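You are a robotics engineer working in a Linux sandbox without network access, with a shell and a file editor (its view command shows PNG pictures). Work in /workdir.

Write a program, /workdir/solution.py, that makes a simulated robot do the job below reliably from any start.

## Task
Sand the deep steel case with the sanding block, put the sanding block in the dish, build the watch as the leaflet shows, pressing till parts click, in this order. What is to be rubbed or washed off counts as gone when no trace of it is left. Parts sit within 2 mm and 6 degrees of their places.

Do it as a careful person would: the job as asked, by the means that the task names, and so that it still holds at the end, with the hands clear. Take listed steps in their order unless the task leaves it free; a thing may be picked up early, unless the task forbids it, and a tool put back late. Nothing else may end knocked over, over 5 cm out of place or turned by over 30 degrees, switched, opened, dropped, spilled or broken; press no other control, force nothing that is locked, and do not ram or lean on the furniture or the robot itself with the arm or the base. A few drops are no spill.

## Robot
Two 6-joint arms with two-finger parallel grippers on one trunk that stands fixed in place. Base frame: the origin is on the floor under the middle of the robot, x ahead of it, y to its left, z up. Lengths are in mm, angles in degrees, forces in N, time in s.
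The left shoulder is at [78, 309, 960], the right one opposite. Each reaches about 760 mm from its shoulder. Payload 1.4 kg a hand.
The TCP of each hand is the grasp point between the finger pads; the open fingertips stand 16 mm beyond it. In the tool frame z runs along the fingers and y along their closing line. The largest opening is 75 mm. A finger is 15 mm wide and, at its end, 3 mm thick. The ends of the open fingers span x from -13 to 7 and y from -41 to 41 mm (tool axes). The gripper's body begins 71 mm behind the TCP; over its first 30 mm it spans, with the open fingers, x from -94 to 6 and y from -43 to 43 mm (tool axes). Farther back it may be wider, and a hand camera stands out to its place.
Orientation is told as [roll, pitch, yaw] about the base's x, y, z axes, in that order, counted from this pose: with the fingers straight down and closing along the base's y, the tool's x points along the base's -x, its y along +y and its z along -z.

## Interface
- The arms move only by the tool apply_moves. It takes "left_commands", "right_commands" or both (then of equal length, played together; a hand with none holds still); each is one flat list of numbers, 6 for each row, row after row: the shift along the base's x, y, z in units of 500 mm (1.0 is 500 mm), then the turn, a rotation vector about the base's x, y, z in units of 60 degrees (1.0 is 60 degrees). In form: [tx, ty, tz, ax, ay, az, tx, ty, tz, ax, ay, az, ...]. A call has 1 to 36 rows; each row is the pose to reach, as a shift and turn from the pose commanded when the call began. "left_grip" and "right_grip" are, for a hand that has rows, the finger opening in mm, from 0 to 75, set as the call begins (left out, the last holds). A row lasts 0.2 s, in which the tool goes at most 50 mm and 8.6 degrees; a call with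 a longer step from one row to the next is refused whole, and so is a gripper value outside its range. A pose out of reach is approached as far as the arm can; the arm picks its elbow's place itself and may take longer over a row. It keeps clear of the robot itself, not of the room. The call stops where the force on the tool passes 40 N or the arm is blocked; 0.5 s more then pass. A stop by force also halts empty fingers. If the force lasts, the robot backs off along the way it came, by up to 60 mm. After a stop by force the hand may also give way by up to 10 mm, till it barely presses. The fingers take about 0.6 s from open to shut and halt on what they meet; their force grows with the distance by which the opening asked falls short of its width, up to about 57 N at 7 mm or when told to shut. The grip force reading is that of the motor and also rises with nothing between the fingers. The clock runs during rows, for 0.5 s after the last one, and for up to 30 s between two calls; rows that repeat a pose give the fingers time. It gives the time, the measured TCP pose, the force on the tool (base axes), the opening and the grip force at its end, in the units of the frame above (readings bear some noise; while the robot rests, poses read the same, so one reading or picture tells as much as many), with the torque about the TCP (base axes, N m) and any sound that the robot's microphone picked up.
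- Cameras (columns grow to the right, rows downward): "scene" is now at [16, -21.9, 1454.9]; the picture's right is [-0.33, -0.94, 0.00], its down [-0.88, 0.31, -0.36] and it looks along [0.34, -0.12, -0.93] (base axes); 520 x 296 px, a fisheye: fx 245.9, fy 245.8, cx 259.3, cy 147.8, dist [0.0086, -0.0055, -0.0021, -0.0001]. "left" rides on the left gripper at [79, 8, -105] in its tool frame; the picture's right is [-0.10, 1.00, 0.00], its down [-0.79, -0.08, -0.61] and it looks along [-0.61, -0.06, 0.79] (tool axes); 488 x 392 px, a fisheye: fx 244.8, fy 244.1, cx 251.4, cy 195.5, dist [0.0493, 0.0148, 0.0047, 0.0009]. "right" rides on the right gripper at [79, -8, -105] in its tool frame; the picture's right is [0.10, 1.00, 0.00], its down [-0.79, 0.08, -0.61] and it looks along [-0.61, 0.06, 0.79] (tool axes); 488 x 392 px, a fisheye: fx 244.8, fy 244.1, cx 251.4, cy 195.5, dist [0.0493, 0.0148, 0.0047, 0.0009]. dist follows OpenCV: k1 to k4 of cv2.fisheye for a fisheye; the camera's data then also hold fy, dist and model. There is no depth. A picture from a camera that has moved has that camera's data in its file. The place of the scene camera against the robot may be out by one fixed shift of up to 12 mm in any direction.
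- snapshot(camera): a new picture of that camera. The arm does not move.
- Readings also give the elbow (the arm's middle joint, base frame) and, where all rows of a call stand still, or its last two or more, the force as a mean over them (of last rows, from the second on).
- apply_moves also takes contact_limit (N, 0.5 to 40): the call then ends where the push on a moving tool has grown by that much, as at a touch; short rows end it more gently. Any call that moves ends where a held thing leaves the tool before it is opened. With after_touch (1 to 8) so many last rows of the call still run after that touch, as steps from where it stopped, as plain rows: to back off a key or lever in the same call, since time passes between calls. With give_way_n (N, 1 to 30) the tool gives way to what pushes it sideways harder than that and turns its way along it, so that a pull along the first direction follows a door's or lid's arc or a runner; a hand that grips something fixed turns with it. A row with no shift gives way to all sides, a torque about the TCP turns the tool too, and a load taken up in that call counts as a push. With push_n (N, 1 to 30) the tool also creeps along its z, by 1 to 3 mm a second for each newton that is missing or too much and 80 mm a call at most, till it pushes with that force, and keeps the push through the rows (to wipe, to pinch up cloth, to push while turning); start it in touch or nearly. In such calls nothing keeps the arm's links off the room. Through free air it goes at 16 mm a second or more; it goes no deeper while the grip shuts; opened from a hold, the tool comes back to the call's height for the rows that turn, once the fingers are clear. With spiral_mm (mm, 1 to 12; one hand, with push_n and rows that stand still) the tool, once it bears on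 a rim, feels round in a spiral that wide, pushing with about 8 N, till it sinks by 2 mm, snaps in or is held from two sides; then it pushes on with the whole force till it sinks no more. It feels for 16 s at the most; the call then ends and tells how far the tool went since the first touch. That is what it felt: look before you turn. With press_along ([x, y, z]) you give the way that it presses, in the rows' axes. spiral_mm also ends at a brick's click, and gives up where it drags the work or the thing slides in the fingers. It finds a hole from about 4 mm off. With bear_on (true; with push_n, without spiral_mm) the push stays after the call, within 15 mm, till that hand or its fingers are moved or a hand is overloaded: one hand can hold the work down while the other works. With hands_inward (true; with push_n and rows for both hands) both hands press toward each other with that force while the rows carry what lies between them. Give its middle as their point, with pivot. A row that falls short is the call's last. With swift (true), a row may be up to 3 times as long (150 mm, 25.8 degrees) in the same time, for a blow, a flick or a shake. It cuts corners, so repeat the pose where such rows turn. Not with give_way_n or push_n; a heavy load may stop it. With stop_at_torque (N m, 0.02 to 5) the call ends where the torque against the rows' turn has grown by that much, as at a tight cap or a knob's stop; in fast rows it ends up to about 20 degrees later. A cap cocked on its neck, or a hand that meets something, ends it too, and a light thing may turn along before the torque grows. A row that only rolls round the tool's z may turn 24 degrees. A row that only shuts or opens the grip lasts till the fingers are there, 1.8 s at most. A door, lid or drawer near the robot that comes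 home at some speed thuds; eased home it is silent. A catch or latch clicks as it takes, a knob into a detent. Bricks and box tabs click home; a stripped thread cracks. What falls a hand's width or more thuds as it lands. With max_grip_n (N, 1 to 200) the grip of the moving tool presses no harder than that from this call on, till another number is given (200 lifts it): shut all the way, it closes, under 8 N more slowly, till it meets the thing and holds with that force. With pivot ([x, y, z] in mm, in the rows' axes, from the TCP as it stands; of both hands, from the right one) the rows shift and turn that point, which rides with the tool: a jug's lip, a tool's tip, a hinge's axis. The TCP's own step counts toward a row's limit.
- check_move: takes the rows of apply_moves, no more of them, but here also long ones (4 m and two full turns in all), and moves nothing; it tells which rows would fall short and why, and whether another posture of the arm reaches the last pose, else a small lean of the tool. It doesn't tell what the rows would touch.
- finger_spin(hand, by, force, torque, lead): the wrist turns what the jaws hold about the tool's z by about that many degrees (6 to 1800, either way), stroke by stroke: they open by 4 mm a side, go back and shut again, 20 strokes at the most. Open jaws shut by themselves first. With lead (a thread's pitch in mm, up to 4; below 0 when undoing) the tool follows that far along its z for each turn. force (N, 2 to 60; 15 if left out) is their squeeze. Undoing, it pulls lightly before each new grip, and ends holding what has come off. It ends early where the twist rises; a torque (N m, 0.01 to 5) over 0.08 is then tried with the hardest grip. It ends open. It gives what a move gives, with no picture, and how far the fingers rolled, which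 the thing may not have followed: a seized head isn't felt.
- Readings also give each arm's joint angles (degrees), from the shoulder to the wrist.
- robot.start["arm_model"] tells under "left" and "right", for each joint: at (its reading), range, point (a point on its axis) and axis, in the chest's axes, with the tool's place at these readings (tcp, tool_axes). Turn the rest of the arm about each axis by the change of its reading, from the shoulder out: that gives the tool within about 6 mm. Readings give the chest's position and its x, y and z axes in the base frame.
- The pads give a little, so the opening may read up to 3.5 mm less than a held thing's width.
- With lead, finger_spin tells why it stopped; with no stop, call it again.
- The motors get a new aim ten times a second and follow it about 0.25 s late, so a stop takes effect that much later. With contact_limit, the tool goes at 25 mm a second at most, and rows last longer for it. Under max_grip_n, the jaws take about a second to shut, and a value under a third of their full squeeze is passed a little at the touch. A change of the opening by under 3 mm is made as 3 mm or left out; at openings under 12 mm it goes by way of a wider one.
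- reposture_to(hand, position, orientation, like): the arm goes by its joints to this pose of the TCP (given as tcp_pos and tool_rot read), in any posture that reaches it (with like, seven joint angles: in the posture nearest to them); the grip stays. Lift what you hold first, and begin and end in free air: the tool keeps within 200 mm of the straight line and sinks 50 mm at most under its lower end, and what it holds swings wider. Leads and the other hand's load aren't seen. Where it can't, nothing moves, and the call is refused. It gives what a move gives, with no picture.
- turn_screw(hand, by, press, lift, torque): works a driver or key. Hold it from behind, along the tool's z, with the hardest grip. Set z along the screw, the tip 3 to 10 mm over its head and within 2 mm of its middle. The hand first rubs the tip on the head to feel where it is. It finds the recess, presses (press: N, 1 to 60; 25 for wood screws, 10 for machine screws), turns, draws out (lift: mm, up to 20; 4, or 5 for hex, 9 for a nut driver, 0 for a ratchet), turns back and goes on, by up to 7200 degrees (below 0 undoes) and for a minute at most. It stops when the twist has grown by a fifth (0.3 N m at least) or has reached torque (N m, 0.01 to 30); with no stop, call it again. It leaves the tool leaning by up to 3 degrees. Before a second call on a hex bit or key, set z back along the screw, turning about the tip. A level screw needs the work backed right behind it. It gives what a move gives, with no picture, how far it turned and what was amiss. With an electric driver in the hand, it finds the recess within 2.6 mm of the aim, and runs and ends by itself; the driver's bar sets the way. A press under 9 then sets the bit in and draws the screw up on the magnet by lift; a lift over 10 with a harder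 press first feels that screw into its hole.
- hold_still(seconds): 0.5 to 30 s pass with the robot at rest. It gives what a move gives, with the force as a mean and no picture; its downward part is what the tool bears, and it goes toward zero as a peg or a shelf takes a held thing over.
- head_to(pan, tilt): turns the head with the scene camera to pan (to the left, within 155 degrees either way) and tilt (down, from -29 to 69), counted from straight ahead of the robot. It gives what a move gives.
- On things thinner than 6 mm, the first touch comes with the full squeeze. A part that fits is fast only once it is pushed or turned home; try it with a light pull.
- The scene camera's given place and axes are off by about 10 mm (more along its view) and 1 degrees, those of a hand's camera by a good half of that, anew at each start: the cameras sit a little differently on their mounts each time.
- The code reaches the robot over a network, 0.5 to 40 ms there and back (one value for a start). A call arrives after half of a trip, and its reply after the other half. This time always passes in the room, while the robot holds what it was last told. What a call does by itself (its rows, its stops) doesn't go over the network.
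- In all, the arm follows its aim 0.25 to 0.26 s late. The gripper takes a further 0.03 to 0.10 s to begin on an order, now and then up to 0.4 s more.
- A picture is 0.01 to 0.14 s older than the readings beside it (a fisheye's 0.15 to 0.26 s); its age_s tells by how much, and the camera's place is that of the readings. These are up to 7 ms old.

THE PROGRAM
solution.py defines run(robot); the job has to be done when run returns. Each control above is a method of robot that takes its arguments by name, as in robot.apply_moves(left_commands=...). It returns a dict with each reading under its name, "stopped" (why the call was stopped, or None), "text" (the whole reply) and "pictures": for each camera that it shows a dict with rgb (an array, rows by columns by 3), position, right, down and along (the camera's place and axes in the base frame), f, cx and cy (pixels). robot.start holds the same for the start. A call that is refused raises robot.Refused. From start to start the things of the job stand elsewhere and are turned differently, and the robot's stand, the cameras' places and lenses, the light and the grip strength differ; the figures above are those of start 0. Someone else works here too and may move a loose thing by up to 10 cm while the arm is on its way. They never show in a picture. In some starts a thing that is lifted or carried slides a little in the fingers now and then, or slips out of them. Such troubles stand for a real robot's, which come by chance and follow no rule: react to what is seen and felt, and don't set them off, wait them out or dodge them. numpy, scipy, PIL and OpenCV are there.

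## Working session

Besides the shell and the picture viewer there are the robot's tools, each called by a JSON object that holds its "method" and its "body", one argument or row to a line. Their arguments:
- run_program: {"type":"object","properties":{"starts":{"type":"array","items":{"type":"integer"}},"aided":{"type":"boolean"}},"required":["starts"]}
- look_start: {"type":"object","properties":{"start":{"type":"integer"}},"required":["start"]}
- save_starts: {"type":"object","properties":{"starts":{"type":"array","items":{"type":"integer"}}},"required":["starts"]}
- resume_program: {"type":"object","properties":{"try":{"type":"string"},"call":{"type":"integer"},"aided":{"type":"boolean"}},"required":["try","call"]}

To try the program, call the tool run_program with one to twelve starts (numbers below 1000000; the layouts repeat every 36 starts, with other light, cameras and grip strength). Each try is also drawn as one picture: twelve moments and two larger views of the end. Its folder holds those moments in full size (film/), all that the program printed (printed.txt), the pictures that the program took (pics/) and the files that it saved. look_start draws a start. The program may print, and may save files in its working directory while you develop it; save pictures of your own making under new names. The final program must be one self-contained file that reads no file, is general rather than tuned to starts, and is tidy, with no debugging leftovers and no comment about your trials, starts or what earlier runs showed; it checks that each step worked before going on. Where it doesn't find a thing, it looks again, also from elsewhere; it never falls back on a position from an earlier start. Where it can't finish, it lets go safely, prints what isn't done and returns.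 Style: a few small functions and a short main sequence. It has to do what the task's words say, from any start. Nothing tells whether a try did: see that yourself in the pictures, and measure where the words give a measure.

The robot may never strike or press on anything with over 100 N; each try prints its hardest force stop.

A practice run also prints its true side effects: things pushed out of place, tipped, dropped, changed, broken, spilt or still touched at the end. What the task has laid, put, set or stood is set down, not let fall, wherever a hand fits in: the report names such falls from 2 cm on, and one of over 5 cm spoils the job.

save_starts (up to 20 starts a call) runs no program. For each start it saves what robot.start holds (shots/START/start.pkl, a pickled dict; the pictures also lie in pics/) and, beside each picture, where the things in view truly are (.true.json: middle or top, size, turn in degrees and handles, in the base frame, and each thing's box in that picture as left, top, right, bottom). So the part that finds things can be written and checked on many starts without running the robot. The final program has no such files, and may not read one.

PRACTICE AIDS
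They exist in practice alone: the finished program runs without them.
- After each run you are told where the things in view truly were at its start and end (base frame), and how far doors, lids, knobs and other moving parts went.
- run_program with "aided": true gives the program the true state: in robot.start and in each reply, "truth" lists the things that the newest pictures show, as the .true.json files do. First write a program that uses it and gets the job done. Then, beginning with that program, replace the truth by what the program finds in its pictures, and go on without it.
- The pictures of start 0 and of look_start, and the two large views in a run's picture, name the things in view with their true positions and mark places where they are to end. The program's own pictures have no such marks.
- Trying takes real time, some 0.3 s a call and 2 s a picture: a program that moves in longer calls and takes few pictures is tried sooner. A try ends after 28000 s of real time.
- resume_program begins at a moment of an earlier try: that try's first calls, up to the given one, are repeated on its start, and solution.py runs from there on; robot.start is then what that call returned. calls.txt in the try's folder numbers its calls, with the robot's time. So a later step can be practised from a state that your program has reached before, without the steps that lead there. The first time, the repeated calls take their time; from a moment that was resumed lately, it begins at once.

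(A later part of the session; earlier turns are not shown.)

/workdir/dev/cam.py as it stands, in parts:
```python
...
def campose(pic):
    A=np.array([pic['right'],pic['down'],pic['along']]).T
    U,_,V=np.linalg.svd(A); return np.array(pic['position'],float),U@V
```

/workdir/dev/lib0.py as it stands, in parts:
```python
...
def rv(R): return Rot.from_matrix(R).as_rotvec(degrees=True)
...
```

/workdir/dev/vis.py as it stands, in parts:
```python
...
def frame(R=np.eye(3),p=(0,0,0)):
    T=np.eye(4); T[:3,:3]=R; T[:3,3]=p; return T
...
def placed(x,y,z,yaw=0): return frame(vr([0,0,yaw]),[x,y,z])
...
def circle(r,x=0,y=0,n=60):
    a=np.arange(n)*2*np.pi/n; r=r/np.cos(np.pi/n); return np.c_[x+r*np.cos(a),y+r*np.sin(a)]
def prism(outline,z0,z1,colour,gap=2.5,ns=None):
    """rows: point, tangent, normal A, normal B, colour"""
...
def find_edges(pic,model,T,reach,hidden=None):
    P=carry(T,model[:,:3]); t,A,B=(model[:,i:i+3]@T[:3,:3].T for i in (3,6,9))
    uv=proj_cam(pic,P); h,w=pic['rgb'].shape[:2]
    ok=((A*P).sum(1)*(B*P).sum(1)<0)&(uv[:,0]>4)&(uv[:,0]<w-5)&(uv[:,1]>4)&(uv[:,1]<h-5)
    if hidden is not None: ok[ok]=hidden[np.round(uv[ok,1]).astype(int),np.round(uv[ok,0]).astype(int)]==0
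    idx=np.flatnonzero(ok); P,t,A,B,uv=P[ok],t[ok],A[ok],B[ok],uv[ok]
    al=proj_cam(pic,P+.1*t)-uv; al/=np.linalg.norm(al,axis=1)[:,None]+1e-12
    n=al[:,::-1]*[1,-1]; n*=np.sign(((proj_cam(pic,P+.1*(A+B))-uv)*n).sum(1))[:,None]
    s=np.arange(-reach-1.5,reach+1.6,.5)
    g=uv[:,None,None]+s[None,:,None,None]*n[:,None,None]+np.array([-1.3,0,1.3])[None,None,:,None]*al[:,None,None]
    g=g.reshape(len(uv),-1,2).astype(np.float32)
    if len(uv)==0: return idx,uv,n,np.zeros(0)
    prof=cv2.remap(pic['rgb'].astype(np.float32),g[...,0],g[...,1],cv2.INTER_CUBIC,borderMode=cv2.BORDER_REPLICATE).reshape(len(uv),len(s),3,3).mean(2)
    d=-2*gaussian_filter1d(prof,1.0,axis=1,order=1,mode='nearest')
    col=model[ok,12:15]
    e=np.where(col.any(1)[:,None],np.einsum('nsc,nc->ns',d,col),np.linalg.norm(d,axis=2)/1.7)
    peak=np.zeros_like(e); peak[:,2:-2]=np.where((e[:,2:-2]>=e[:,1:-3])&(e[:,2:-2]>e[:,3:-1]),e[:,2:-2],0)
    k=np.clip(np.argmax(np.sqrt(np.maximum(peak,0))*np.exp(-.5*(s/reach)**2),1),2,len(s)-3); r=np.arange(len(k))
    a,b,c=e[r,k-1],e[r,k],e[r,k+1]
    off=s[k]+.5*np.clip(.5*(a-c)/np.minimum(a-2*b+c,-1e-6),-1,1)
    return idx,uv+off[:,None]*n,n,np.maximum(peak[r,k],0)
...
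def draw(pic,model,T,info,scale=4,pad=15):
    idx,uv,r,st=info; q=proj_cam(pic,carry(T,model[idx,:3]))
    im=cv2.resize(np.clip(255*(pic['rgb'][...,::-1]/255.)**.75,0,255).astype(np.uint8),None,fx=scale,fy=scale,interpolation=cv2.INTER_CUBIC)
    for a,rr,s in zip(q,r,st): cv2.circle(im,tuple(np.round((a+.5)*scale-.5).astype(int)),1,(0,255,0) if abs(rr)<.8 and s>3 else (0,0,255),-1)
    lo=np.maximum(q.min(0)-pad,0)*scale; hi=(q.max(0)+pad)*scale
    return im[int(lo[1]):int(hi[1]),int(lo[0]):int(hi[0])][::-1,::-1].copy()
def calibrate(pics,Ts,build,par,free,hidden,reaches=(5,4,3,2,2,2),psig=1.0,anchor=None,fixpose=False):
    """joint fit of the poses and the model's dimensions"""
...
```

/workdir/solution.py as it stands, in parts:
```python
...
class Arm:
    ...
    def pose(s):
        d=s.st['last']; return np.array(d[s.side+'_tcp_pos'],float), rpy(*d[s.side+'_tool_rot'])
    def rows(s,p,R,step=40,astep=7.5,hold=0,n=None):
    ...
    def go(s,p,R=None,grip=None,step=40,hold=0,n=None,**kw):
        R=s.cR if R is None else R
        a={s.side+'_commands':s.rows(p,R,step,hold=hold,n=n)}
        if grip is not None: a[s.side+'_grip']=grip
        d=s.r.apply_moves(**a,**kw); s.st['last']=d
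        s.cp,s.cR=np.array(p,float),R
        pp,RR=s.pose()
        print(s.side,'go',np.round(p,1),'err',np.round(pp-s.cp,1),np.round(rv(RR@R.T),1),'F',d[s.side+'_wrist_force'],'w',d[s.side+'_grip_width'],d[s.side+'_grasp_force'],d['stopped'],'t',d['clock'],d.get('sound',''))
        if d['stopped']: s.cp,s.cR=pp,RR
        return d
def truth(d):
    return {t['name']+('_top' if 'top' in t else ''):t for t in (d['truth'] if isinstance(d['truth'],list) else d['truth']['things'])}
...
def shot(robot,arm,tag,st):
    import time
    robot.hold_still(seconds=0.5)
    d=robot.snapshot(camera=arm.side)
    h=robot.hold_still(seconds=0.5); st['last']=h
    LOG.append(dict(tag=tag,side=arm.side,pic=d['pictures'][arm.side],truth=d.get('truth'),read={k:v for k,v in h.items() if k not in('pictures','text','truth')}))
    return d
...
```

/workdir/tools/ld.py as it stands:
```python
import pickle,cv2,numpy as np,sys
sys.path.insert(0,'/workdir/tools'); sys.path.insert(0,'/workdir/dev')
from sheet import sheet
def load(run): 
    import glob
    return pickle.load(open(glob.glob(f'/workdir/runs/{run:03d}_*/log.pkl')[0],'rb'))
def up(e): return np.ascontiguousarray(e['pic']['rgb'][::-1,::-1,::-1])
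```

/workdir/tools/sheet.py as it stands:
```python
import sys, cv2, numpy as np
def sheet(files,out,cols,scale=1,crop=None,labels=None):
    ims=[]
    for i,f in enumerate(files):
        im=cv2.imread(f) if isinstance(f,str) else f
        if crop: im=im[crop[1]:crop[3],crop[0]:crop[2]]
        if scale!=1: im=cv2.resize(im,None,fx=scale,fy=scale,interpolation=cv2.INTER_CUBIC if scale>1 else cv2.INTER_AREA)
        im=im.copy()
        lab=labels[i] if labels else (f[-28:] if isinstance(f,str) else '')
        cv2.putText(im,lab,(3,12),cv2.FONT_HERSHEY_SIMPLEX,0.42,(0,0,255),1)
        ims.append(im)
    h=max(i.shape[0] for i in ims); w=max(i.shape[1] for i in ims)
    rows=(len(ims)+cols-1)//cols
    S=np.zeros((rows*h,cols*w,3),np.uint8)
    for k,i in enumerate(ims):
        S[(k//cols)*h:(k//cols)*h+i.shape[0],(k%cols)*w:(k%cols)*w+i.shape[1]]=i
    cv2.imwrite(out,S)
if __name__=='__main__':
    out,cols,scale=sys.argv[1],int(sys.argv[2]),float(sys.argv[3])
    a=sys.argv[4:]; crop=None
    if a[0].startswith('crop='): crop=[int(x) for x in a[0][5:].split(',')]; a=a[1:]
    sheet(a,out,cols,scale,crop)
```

View /workdir/v/a.png

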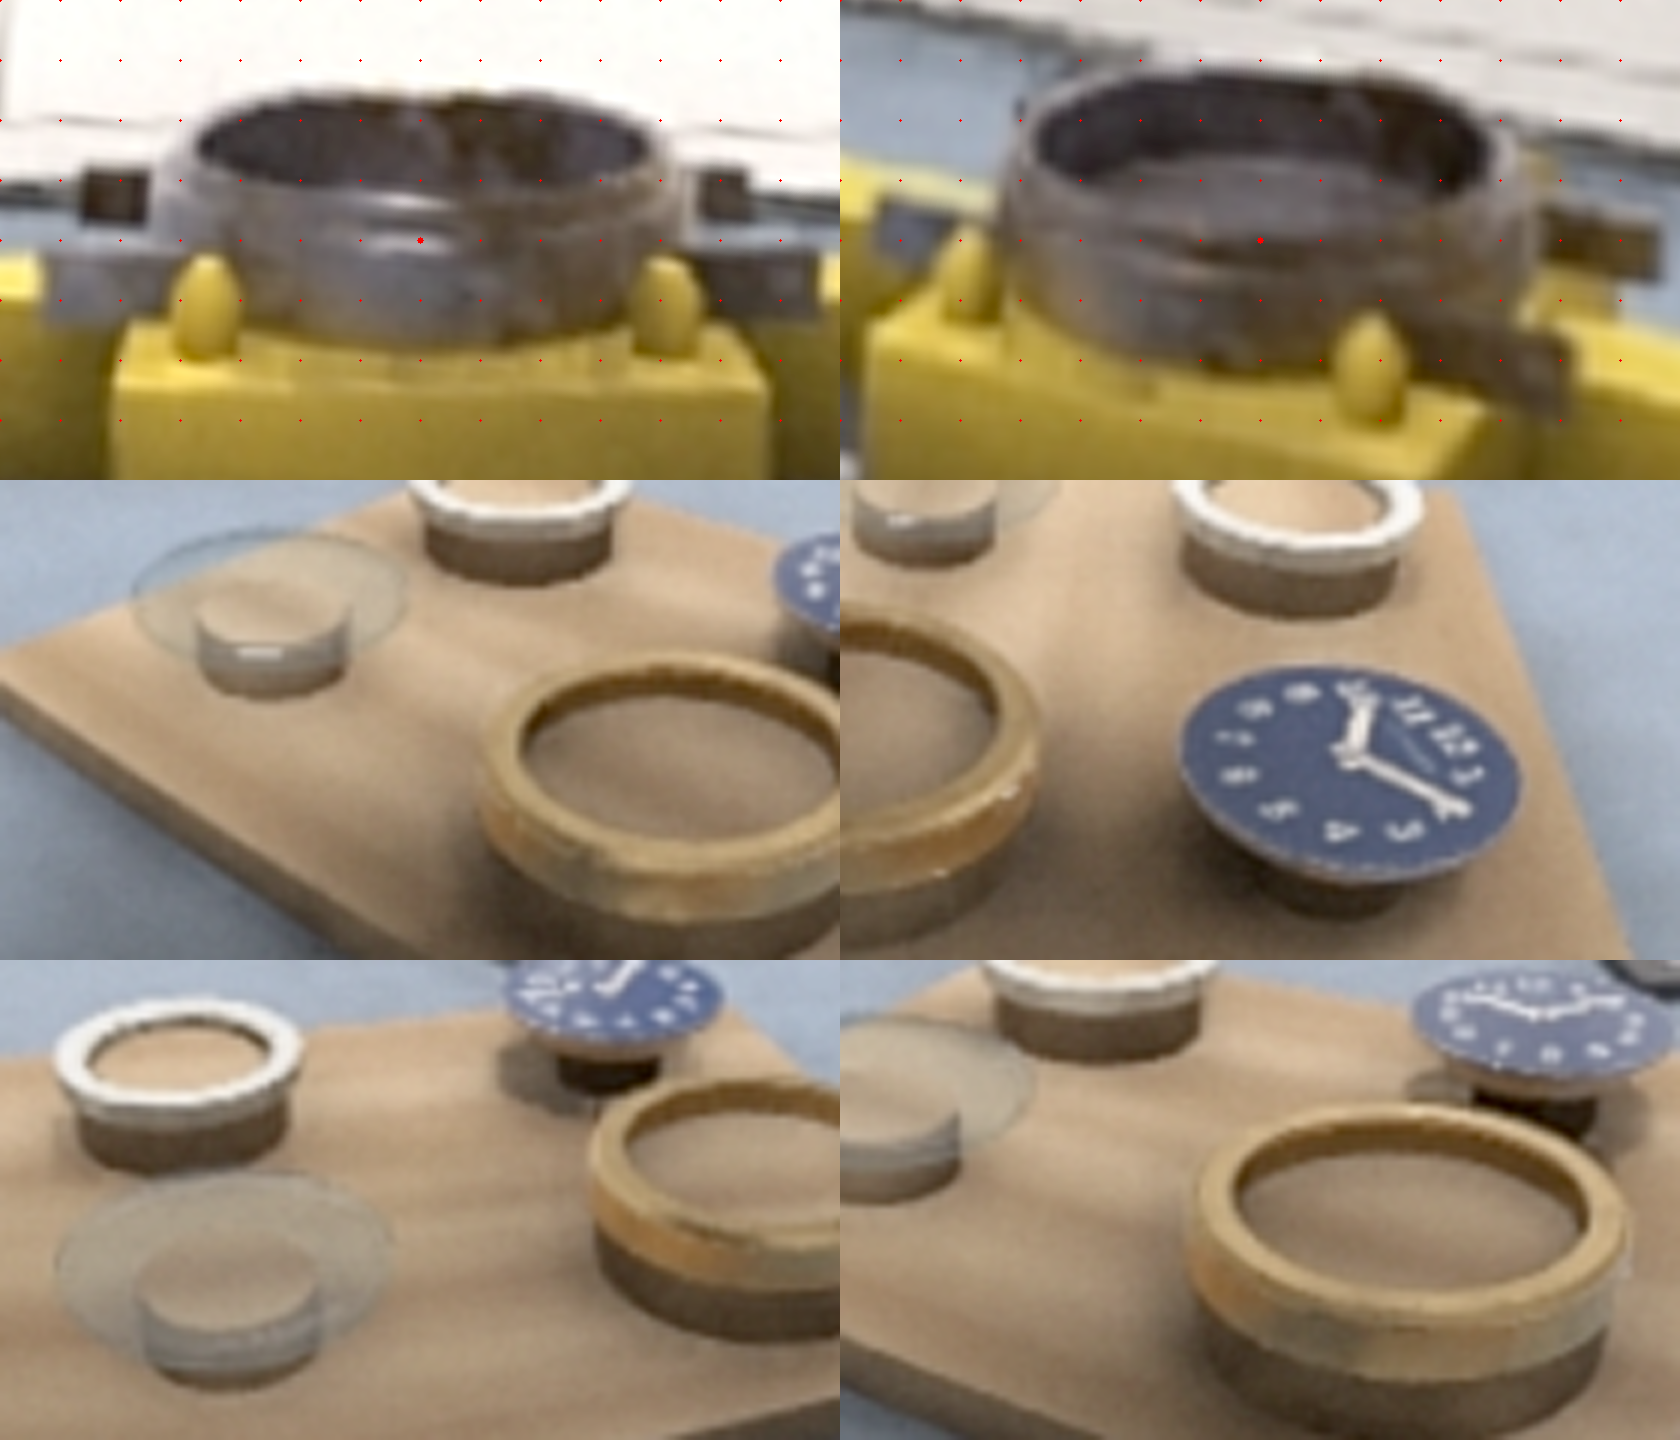

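View /workdir/v/b.png

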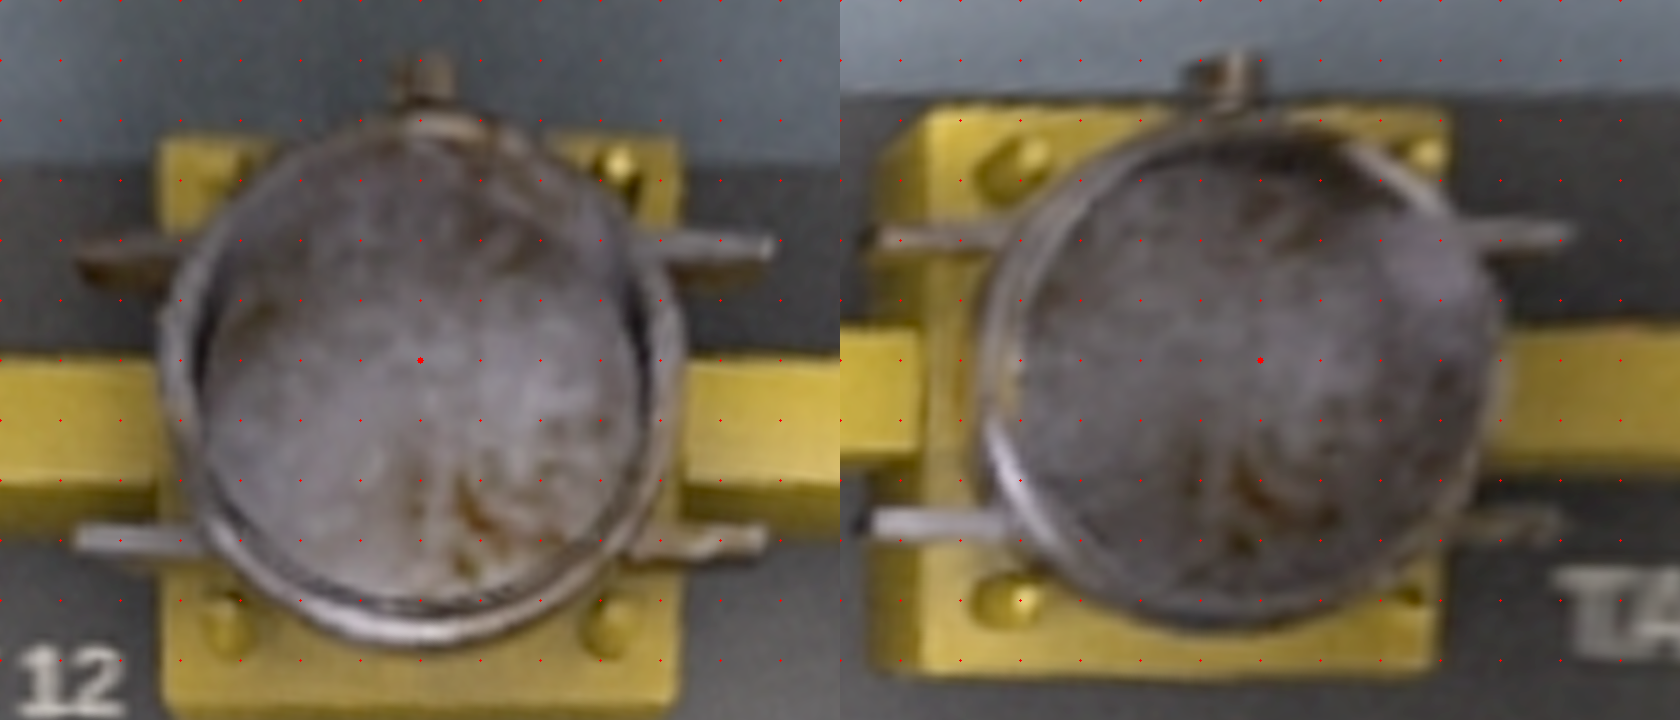

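```bash
cd /workdir; cat > dev/cal3.py <<'E'
import sys; sys.path[:0]=['tools','dev']
from ld import *; from vis import *
L=load(4); B=pickle.load(open('dev/ba4.pkl','rb'))
WOOD=(.7,0,-.7); ANY=(0,0,0); WH=(0,.2,.6); BL=(-.8,0,.4); DK=(-.33,-.33,-.33)
par=dict(hx=67.5,hy=60.,bz=7.,rx=-35.,ry=28.,ro=18.5,ri=14.5,r0=17.,r1=21.5,dx=35.,dy=28.,do=18.5,d0=22.,d1=23.,gx=-35.,gy=-28.,go=20.,g0=18.,g1=19.5,zx=35.,zy=-28.,zo=23.,zi=18.5,z1=24.,gp=10.,gt=17.,rp=16.,zp=21.5)
def top(m): return m[m[:,8]>.5]
def bot(m): return m[m[:,11]<-.5]
def paint(m):
    m=top(m).copy(); m[:,9:12]=m[:,9:12]*.05-UP; return m
def build(p):
    return np.vstack([prism(box(-p['hx'],p['hx'],-p['hy'],p['hy']),0,p['bz'],WOOD,ns=[40]*4),
      prism(circle(p['ro'],p['rx'],p['ry']),p['r0'],p['r1'],WH,ns=[1]*60),paint(prism(circle(p['ri'],p['rx'],p['ry'])[::-1],p['r0'],p['r1'],WH,ns=[1]*60)),
      paint(prism(circle(p['do'],p['dx'],p['dy']),p['d0'],p['d1'],BL,ns=[1]*60)),
      prism(circle(p['go'],p['gx'],p['gy']),p['g0'],p['g1'],(-.7,0,.7),ns=[1]*60),
      paint(prism(circle(p['zi'],p['zx'],p['zy'])[::-1],17,p['z1'],(.5,.5,0),ns=[1]*60)),
      top(prism(circle(p['zo'],p['zx'],p['zy']),17,p['z1']-1,ANY,ns=[1]*60)),
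      bot(prism(circle(p['rp'],p['rx'],p['ry']),p['bz'],17,DK,ns=[1]*60)),bot(prism(circle(p['zp'],p['zx'],p['zy']),p['bz'],17,DK,ns=[1]*60)),
      prism(circle(p['gp'],p['gx'],p['gy']),p['bz'],p['gt'],ANY,ns=[1]*60)])
idx=list(range(25,35))
gs=np.max([L[i]['pic']['rgb'].max(2) for i in range(7,38)],0)
grip=cv2.dilate((gs<125).astype(np.uint8),np.ones((7,7)))
hid=lambda pic,T: grip
pics=[L[i]['pic'] for i in idx]; Ts=[]
for i in idx:
    T=inv(frame(B[i][1],B[i][0]))@placed(376,283,742,-121)
    T,q,info=fit(L[i]['pic'],build(par)[:340],T,hidden=lambda T:grip,reaches=(20,12,8,5,3)); Ts.append(T)
par,Ts=calibrate(pics,Ts,build,par,[k for k in par if k not in('hx','d0')],hid,reaches=(6,4,3,2,2,2),psig=2)
print({k:round(float(v),2) for k,v in par.items()})
ims=[]
for i,T in zip(idx,Ts):
    T,q,info=fit(L[i]['pic'],build(par),T,reaches=(2,2),hidden=lambda T:grip)
    C=placed(374,285,740,-120)@inv(T); p,R=campose(L[i]['pic'])
    print(i,round(q,2),np.round(C[:3,3]-p,1),np.round(rv(C[:3,:3]@R.T),1))
    if i in (27,29,31,34): ims.append(draw(L[i]['pic'],build(par),T,info,3.8,4))
sheet(ims,'v/a.png',2,1,labels=['']*4)
pickle.dump((par,dict(zip(idx,Ts))),open('dev/board4.pkl','wb'))
E
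time python3 dev/cal3.py
```

```text
mad 0.17988461834571018 inl 0.9096240082787168
{'hx': 67.5, 'hy': 59.88, 'bz': 7.49, 'rx': -35.06, 'ry': 28.15, 'ro': 18.92, 'ri': 14.27, 'r0': 21.12, 'r1': 20.37, 'dx': 35.26, 'dy': 28.2, 'do': 17.92, 'd0': 22.0, 'd1': 23.07, 'gx': -35.14, 'gy': -28.1, 'go': 19.98, 'g0': 17.69, 'g1': 20.51, 'zx': 35.29, 'zy': -28.05, 'zo': 22.78, 'zi': 18.75, 'z1': 23.3, 'gp': 10.86, 'gt': 16.25, 'rp': 16.36, 'zp': 22.1}
25 0.92 [-1.  -6.9 -6. ] [1.5 0.1 1.4]
26 0.89 [-0.3 -7.5 -4.9] [1.4 0.3 1.4]
27 0.92 [-3.7 -5.  -3. ] [1.6 0.1 1.5]
28 0.92 [-5.9 -0.9 -2.5] [ 1.5 -0.2  1.3]
29 0.89 [ 2.8 -5.2 -6.9] [1.1 0.3 1.2]
30 0.9 [ 2.9 -1.  -7.8] [0.9 0.1 1.1]
31 0.77 [ 2.4 -4.6 -5. ] [0.2 0.1 1.8]
32 0.85 [ 5.6  2.9 -5.1] [ 0.8 -1.3  1. ]
33 0.84 [-3.6 -8.1 -3.3] [0.7 1.1 1.3]
34 0.77 [ 1.7 -6.6 -4.3] [-0.   0.4  2. ]
real	0m6.748s
user	0m6.853s
sys	0m0.088s
```

View /workdir/v/a.png

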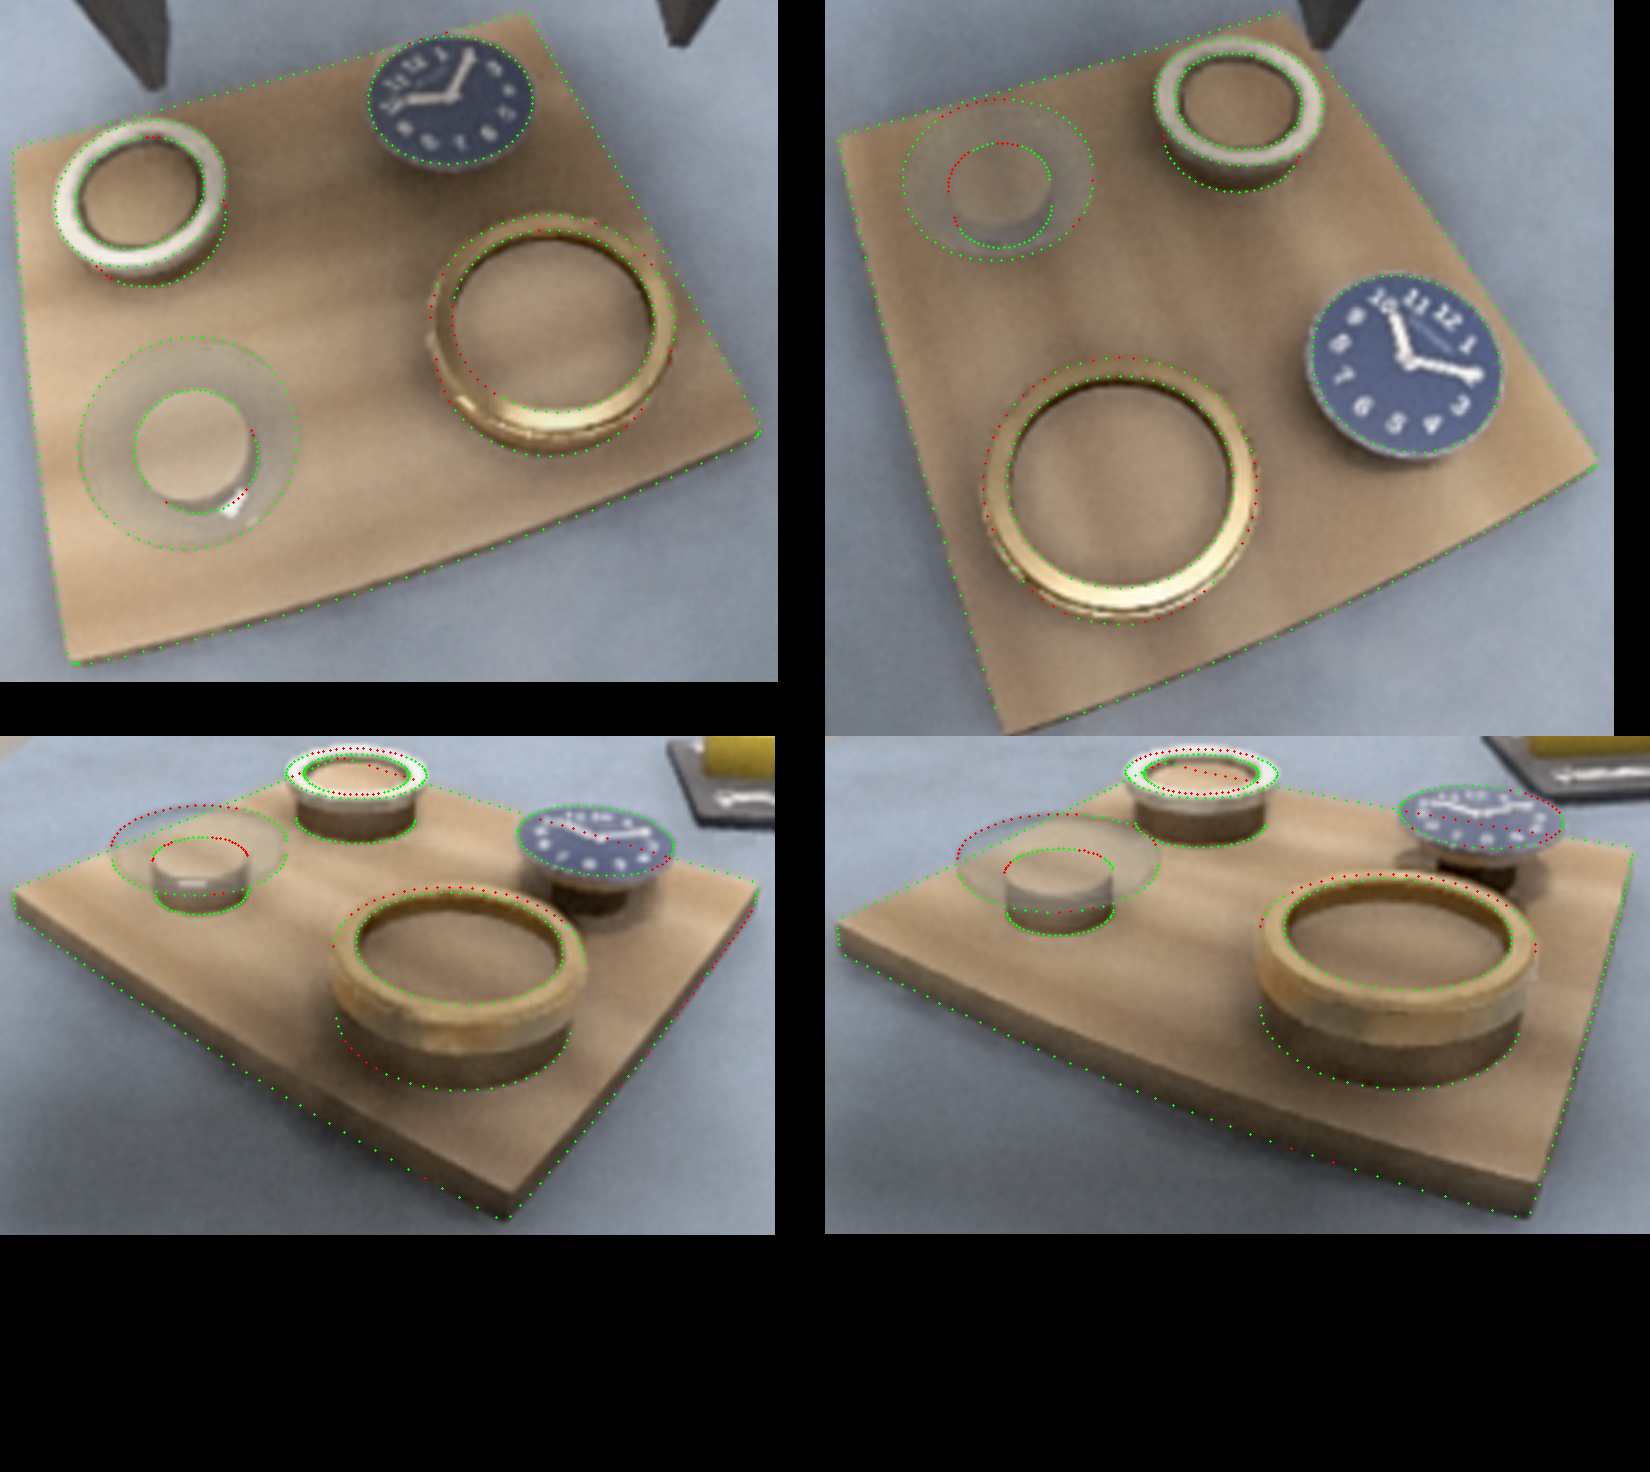

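```bash
cd /workdir
mkdir -p src; cat > src/10_geometry.py <<'E'
import cv2
import numpy as np
from numpy.linalg import inv, norm
from scipy.ndimage import gaussian_filter1d
from scipy.spatial.transform import Rotation

# ---------------------------------------------------------------- frames (4x4, mm, degrees)

UP = np.array([0.0, 0.0, 1.0])
FINGERS_DOWN = np.diag([-1.0, 1.0, -1.0])
TABLE = 740.0  # nominal; each look at a level thing ties the arm's readings to it


class Trouble(Exception):
    """A step did not work."""


def frame(rot=np.eye(3), pos=(0, 0, 0)):
    pose = np.eye(4)
    pose[:3, :3], pose[:3, 3] = rot, pos
    return pose


def turn(vector):
    return Rotation.from_rotvec(vector, degrees=True).as_matrix()


def turn_of(pose):
    return Rotation.from_matrix(pose[:3, :3]).as_rotvec(degrees=True)


def at(x=0.0, y=0.0, z=0.0, yaw=0.0):
    return frame(turn([0, 0, yaw]), (x, y, z))


def yaw_of(pose):
    return np.degrees(np.arctan2(pose[1, 0], pose[0, 0]))


def tilt_of(pose):
    return np.degrees(np.arccos(np.clip(pose[2, 2], -1, 1)))


def levelled(pose, z=None):
    return at(pose[0, 3], pose[1, 3], pose[2, 3] if z is None else z, yaw_of(pose))


def carry(pose, points):
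    return np.asarray(points, float) @ pose[:3, :3].T + pose[:3, 3]


def wrap(angle):
    return (angle + 180) % 360 - 180
E
cat > dev/core0.py <<'E'

def box(x0,x1,y0,y1): return np.array([[x0,y0],[x1,y0],[x1,y1],[x0,y1]],float)
def circle(r,n=48):
    a=np.arange(n)*2*np.pi/n; r=r/np.cos(np.pi/n); return np.c_[r*np.cos(a),r*np.sin(a)]
YELLOW,WOOD,BLUE,WHITE=(.5,.5,-1),(.7,0,-.7),(-.8,0,.4),(0,.2,.6)
LIGHT,DARK,ANY=(.33,.33,.33),(-.33,-.33,-.33),(0,0,0)
def prism(outline,z0,z1,top=None,crease=None,foot=None,gap=2.5,ns=None):
    rows=[]
    for k,(a,b) in enumerate(zip(outline,np.roll(outline,-1,0))):
        l=norm(b-a); t=np.r_[(b-a)/l,0]; o=np.cross(t,UP)
        n=ns[k] if ns else max(1,round(l/gap))
        for s in (np.arange(n)+.5)/n:
            q=a+s*(b-a)
            if top: rows.append([*q,z1,*t,*UP,*o,*(UP+o),*top])
            if crease: rows.append([*q,z1,*t,*UP,*-o,*o,*crease])
            if foot: rows.append([*q,z0,*t,*o,*-UP,*(o-UP),*foot])
        c=np.r_[a-outline[k-1],0]; c/=norm(c)
        if c@t<.5 and z1-z0>10 and foot:
            rows+=[[*a,z0+s*(z1-z0),*UP,*o,*np.cross(c,UP),*(o+np.cross(c,UP)),*top] for s in (.25,.42,.58,.75)]
    return np.array(rows)
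def moved(m,x,y,z=0):
    m=m.copy(); m[:,:3]+=[x,y,z]; return m
def line(p,q,out,colour,n,view=np.array([-.5,0,.86])):
    p,q,out=map(np.array,(p,q,out)); t=(q-p)/norm(q-p)
    return np.array([[*(p+s*(q-p)),*t,*view,*-view,*out,*colour] for s in (np.arange(n)+.5)/n])
def finger_edges(w):
    out=[]
    for s in (1,-1):
        f=lambda x,y,z:(x,s*(w/2+y),z)
        out+=[line(f(6.5,2.62,16),f(6.5,7.39,-10.86),(0,s,0),DARK,12),line(f(6.5,7.39,-10.86),f(6.65,15.12,-30),(0,s,0),DARK,20),
              line(f(6.5,.3,16),f(6.5,2.3,16),(0,0,1),DARK,4),line(f(6.5,0,16),f(-5.57,0,16),(0,-s,0),DARK,5),line(f(-5.57,0,16),f(-30,.68,-12),(0,-s,0),DARK,20)]
    return np.vstack(out)
def finger_solids(w):
    S=[]
    for s in (1,-1):
        for pts in ([(6.5,0,16),(6.5,2.6,16),(-5.6,0,16),(-5.6,2.6,16),(6.5,0,-11),(6.5,7.4,-11),(-30,0,-11),(-30,7.4,-11)],
                    [(6.5,0,-11),(6.5,7.4,-11),(-30,0,-11),(-30,7.4,-11),(7,0,-56),(7,27,-56),(-60,0,-40),(-60,20,-50)]):
            S.append(np.array(pts,float)*[1,s,1]+[0,s*w/2,0])
    S.append(np.array([(x,y,z) for x in (-94,8) for y in (-70,70) for z in (-58,-100)],float))
    return S
def drum(r,z0,z1): return np.array([[*q,z] for q in circle(r,24) for z in (z0,z1)])
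class View:
    def __init__(s,pic,pose):
        s.pic=pic; s.rgb=pic['rgb'].astype(np.float32); s.pose=pose; s.hidden=np.zeros(s.rgb.shape[:2],np.uint8)
    def project(s,X):
        pic=s.pic; X=carry(inv(s.pose),X)
        r=np.hypot(X[...,0],X[...,1])+1e-12; t=np.arctan2(r,X[...,2]); k=pic['dist']; t2=t*t
        q=t*(1+t2*(k[0]+t2*(k[1]+t2*(k[2]+t2*k[3]))))/r
        return np.stack([pic['cx']+pic['f']*q*X[...,0],pic['cy']+pic['fy']*q*X[...,1]],-1)
    def mask(s,solids,grow=2):
        m=np.zeros_like(s.hidden)
        for X in solids: cv2.fillConvexPoly(m,cv2.convexHull(np.round(s.project(X)).astype(np.int32)),1)
        return cv2.dilate(m,np.ones((2*grow+1,)*2))
    def edges(s,model,T,reach,hidden):
        P=carry(T,model[:,:3]); t,A,B,O=(model[:,i:i+3]@T[:3,:3].T for i in (3,6,9,12))
        uv=s.project(P); h,w=hidden.shape; V=P-s.pose[:3,3]
        ok=((A*V).sum(1)*(B*V).sum(1)<0)&(uv[:,0]>4)&(uv[:,0]<w-5)&(uv[:,1]>4)&(uv[:,1]<h-5)
        ok[ok]=hidden[np.round(uv[ok,1]).astype(int),np.round(uv[ok,0]).astype(int)]==0
        idx=np.flatnonzero(ok); P,t,O,uv=P[ok],t[ok],O[ok],uv[ok]
        if len(uv)==0: return idx,uv,uv,np.zeros(0)
        al=s.project(P+.1*t)-uv; al/=norm(al,axis=1)[:,None]+1e-12
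        n=al[:,::-1]*[1,-1]; n*=np.sign(((s.project(P+.1*O)-uv)*n).sum(1))[:,None]
        q=np.arange(-reach-1.5,reach+1.6,.5)
        g=uv[:,None,None]+q[None,:,None,None]*n[:,None,None]+np.array([-1.3,0,1.3])[None,None,:,None]*al[:,None,None]
        g=g.reshape(len(uv),-1,2).astype(np.float32)
        prof=cv2.remap(s.rgb,g[...,0],g[...,1],cv2.INTER_CUBIC,borderMode=cv2.BORDER_REPLICATE).reshape(len(uv),len(q),3,3).mean(2)
        d=-2*gaussian_filter1d(prof,1.0,axis=1,order=1,mode='nearest')
        col=model[ok,15:18]
        e=np.where(col.any(1)[:,None],np.einsum('nsc,nc->ns',d,col),norm(d,axis=2)/1.7)
        peak=np.zeros_like(e); peak[:,2:-2]=np.where((e[:,2:-2]>=e[:,1:-3])&(e[:,2:-2]>e[:,3:-1]),e[:,2:-2],0)
        k=np.clip(np.argmax(np.sqrt(np.maximum(peak,0))*np.exp(-.5*(q/reach)**2),1),2,len(q)-3); r=np.arange(len(k))
        a,b,c=e[r,k-1],e[r,k],e[r,k+1]
        off=q[k]+.5*np.clip(.5*(a-c)/np.minimum(a-2*b+c,-1e-6),-1,1)
        return idx,uv+off[:,None]*n,n,np.maximum(peak[r,k],0)
    def fit(s,model,T0,sig=(8,8,8,1.5,1.5,3),reaches=(12,8,5,3,2,2),solids=(),faint=8):
        x=np.zeros(6); sig=np.array(sig,float)
        def pose(x): return T0@frame(turn(x[3:]),x[:3])
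        for reach in reaches:
            idx,uv,n,st=s.edges(model,pose(x),reach,s.hidden|s.mask([carry(pose(x),S) for S in solids],1))
            w0=np.clip(st/faint,0,1)**2
            def res(x): return ((s.project(carry(pose(x),model[idx,:3]))-uv)*n).sum(1)
            for it in range(4):
                r=res(x); J=np.array([(res(x+1e-3*e)-r)/1e-3 for e in np.eye(6)]).T
                c=.25*reach; w=w0/(1+(r/c)**2)**2/(c*2)**2
                x=x-np.linalg.solve(J.T@(w[:,None]*J)+np.diag(sig**-2),J.T@(w*r)+x/sig**2)
        r=res(x); good=(abs(r)<.8)&(st>.37*faint)
        s.marks=getattr(s,'marks',[])+[(s.project(carry(pose(x),model[idx,:3])),good)]
        return pose(x),(np.mean(good) if len(r) else 0)
    def draw(s,scale=3,crop=None):
        im=cv2.resize(np.clip(255*(s.rgb[...,::-1]/255.)**.75,0,255).astype(np.uint8),None,fx=scale,fy=scale,interpolation=cv2.INTER_CUBIC)
        for q,good in getattr(s,'marks',[]):
            for a,g in zip(q,good): cv2.circle(im,tuple(np.round((a+.5)*scale-.5).astype(int)),1 if scale>2 else 0,(0,255,0) if g else (0,0,255),-1)
        im=im[::-1,::-1]
        if crop: im=im[int(crop[1]*scale):int(crop[3]*scale),int(crop[0]*scale):int(crop[2]*scale)]
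        return im.copy()
HOLDER=np.vstack([prism(box(-32,32,-146.5,106),0,6,(0,0,-1),LIGHT,gap=4),prism(box(-25,25,-23,23),6,22,YELLOW,LIGHT,YELLOW),prism(box(-5,5,-140,99),6,22.2,YELLOW,LIGHT,YELLOW)])
BOARD=prism(box(-67.5,67.5,-60,60),0,7,WOOD,LIGHT,gap=3)
RING=np.vstack([prism(circle(18.5),0,4.5,WHITE,WHITE),prism(circle(14.3)[::-1],0,4.5,WHITE,WHITE)])
DIAL=prism(circle(18.0),0,6,BLUE,BLUE)
GLASS=prism(circle(20),0,2,ANY,ANY)
BEZEL=prism(circle(18.75)[::-1],0,6.5,(.5,.5,0),(.5,.5,0))
def tool(az,pitch): return frame(Rotation.from_euler('yz',[-pitch,az],degrees=True).as_matrix()@FINGERS_DOWN)
def tip(az,pitch):
    """tool pose with the lowest point of the fingertips' middle at the origin"""
    x=.5+6*np.clip(pitch/8,-1,1)
    return tool(az,pitch)@at(-x,0,-16)
LOG=[]; N=[0]
class Hand:
    def __init__(s,robot,side):
        s.robot=robot; s.side=side; s.error=np.eye(4); s.note(robot.start)
        pic=robot.start['pictures'][side]
        A=np.array([pic['right'],pic['down'],pic['along']]).T; U,_,V=np.linalg.svd(A)
        m=inv(s.read)@frame(U@V,pic['position'])
        v=View(pic,m); T,q=v.fit(finger_edges(s.width),np.eye(4),(4,4,4,.5,.5,.5),(16,12,8,5,3,2))
        s.mount=inv(T)@m; print(side,'mount',np.round(T[:3,3],2),np.round(turn_of(T),2),round(q,2))
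    def note(s,d):
        s.reply=d; s.read=frame(Rotation.from_euler('xyz',d[s.side+'_tool_rot'],degrees=True).as_matrix()@FINGERS_DOWN,d[s.side+'_tcp_pos'])
        s.width=d[s.side+'_grip_width']; s.force=np.array(d[s.side+'_wrist_force'])
    @property
    def pose(s): return s.error@s.read
    def play(s,rows,grip=None,say='',**kw):
        a={s.side+'_commands':[float(x) for r in rows for x in (*(np.array(r[:3])/500),*(np.array(r[3:])/60))]}
        if grip is not None: a[s.side+'_grip']=grip
        d=s.robot.apply_moves(**a,**kw); s.note(d)
        extra=[l for l in d['text'].split('\n') if not l.startswith(('left_','right_','chest','head','clock','left joints','right joints'))]
        if extra or say: print('  ',say,d['clock'],'F',s.force,'w',s.width,d[s.side+'_grasp_force'],extra)
        return d
    def move(s,T,grip=None,step=35,hold=1,say='',**kw):
        G=inv(s.error)@T; d=G[:3,3]-s.read[:3,3]; w=turn_of(G@inv(s.read))
        n=int(max(1,np.ceil(norm(d)/step),np.ceil(norm(w)/7)))
        return s.play([np.r_[d,w]*min(i/n,1) for i in range(1,n+1+hold)],grip,say,**kw)
    def settle(s,T,tol=.3,grip=None,tries=5,verbose=False,**kw):
        for i in range(tries):
            s.move(T,grip if i==0 else None,**kw)
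            e=s.pose[:3,3]-T[:3,3]
            if verbose: print('   settle',np.round(e,2),np.round(turn_of(s.pose@inv(T)),2),s.force)
            if norm(e)<tol: break
    def look(s,tag=''):
        d=s.robot.snapshot(camera=s.side); s.truth={t['name']:t for t in d.get('truth',[]) if 'centre' in t}
        v=View(d['pictures'][s.side],s.pose@s.mount); v.hidden=v.mask([carry(s.pose,S) for S in finger_solids(s.width)])
        LOG.append(dict(tag=tag,pic=v.pic,read=s.read.copy(),error=s.error.copy(),mount=s.mount,width=s.width,truth=s.truth,side=s.side,view=v))
        return v
    def anchor(s,v,seen,true):
        fix=true@inv(seen); s.error=fix@s.error; v.pose=fix@v.pose
def save():
    import pickle
    for e in LOG: e['marks']=getattr(e.pop('view'),'marks',[])
    pickle.dump(LOG,open('log.pkl','wb'))
def r1(x): return np.round(x,1)
def r2(x): return np.round(x,2)
def tpose(t,z=TABLE): return at(*t['centre'][:2],z,t['yaw'])
CASE=drum(23,22,34)
def see_holder(h,holder,tag,solids=(),reaches=(5,3,2,2)):
    v=h.look(tag); v.hidden|=v.mask(solids)
    T,q=v.fit(HOLDER,holder,solids=[CASE],reaches=reaches); print('  holder',r2(T[:3,3]-holder[:3,3]),r2(turn_of(T@inv(holder))),r2(q))
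    h.anchor(v,T,holder); return v
E
cat > dev/e3.py <<'E'
BLOCK=prism(box(-22,22,-12.5,12.5),0,22,(0,0,-1),None,(0,0,-1))
def run(robot):
    try: go(robot)
    finally: save()
def go(robot):
    L=Hand(robot,'left'); T={t['name']:t for t in robot.start['truth'] if 'centre' in t}
    R=Hand(robot,'right'); R.move(at(300,-350,960)@tip(0,0))
    holder=at(*T['deep steel case']['centre'][:2],TABLE)
    L.move(holder@at(0,0,150)@tip(-20,10))
    L.move(holder@at(10,0,75)@tip(-20,10))
    see_holder(L,holder,'h0',reaches=(24,16,10,6,3,2,2))
    G=holder@at(0,0,50)@tip(-20,10)
    for d in ((0,0,0),(1,0,0),(0,0,0),(0,1,0),(0,0,0),(0,0,-1),(0,0,-2),(0,0,-1),(.4,0,-1)):
        print('to',d); L.settle(at(*d)@G,verbose=True,tol=.2)
        see_holder(L,holder,'h')
    blk=tpose(T['sanding block']); az=wrap(2*(yaw_of(blk)+20))/2-20
    print('block az',az)
    L.move(at(0,0,30)@L.pose)
    L.settle(at(*blk[:2,3],TABLE+45)@tip(az,10),grip=50)
    v=L.look('blk'); B,q=v.fit(BLOCK,blk,sig=(6,6,3,.5,.5,3)); print(r2(B[:3,3]-blk[:3,3]),q); L.anchor(v,B,blk)
    L.settle(at(*blk[:2,3],TABLE+8)@tip(az,10),tol=.6)
    L.look('blk')
    L.move(L.pose,grip=0,hold=5,say='grip')
    held=inv(L.pose)@blk
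    L.move(at(0,0,60)@L.pose); L.look('blk'); print(L.truth.get('sanding block'))
    A=holder@at(0,0,33.5,yaw_of(blk)-az-20)
    L.settle(at(0,0,12)@A@inv(held),tol=1)
    see_holder(L,holder,'hb',solids=[carry(L.pose@held,[[x,y,z] for x in (-23,23) for y in (-13,13) for z in (0,22)])],reaches=(8,5,3,2,2)); print(L.truth.get('sanding block'))
    L.settle(at(0,0,2)@A@inv(held),tol=.6)
    for k in range(4):
        L.play([[0]*6]*6,push_n=6,press_along=[0,0,-1],say='push')
        print(r1((L.pose@held)[:3,3]-A[:3,3]))
        for j in range(2):
            L.play([[0,10*np.sin(i*np.pi/3),0,0,0,0] for i in range(1,37)],push_n=6,press_along=[0,0,-1],say='rub')
            print(r1((L.pose@held)[:3,3]-A[:3,3]))
        L.look('rub'); print(L.truth.get('sanding block'),L.truth.get('deep steel case'))
        L.move(at(0,0,15)@A@inv(held)); L.move(at(35,0,50)@A@inv(held)); L.look('rust')
        L.move(at(0,0,15)@A@inv(held)); L.settle(at(0,0,2)@A@inv(held),tol=.6)
    L.move(at(0,0,15)@A@inv(held))
E
cat src/10_geometry.py dev/core0.py dev/e3.py > solution.py
cat > tools/show.py <<'E'
import sys; sys.path.insert(0,'/workdir/tools')
from ld import *
def drawn(e,scale=3,crop=None,marks=True):
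    im=cv2.resize(np.clip(255*(e['pic']['rgb'][...,::-1]/255.)**.75,0,255).astype(np.uint8),None,fx=scale,fy=scale,interpolation=cv2.INTER_CUBIC)
    for q,good in e.get('marks',[]) if marks else []:
        for a,g in zip(q,good): cv2.circle(im,tuple(np.round((a+.5)*scale-.5).astype(int)),1 if scale>2.5 else 0,(0,255,0) if g else (0,0,255),-1)
    if e.get('side')!='scene': im=im[::-1,::-1]
    if crop: im=im[int(crop[1]*scale):int(crop[3]*scale),int(crop[0]*scale):int(crop[2]*scale)]
    return im.copy()
if __name__=='__main__':
    # run cols scale crop|- indices...
    L=load(int(sys.argv[1])); cols=int(sys.argv[2]); scale=float(sys.argv[3]); c=sys.argv[4]
    marks=not c.startswith('n'); c=c.lstrip('n')
    crop={'-':None,'c':[145,145,345,305],'w':[60,120,430,392]}.get(c,0)
    if crop==0: crop=[int(x) for x in c.split(',')]
    idx=[]
    for a in sys.argv[5:]:
        if a.lstrip('-').isdigit(): idx.append(int(a)%len(L))
        elif ':' in a: x,y=a.split(':'); idx+=list(range(len(L)))[int(x) if x else None:int(y) if y else None]
        else: idx+=[i for i,e in enumerate(L) if e['tag']==a]
    sheet([drawn(L[i],scale,crop,marks) for i in idx],'/workdir/v/a.png',cols,1,labels=[f"{i} {L[i]['tag']}" for i in idx])
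E
```

```text
(no output)
```

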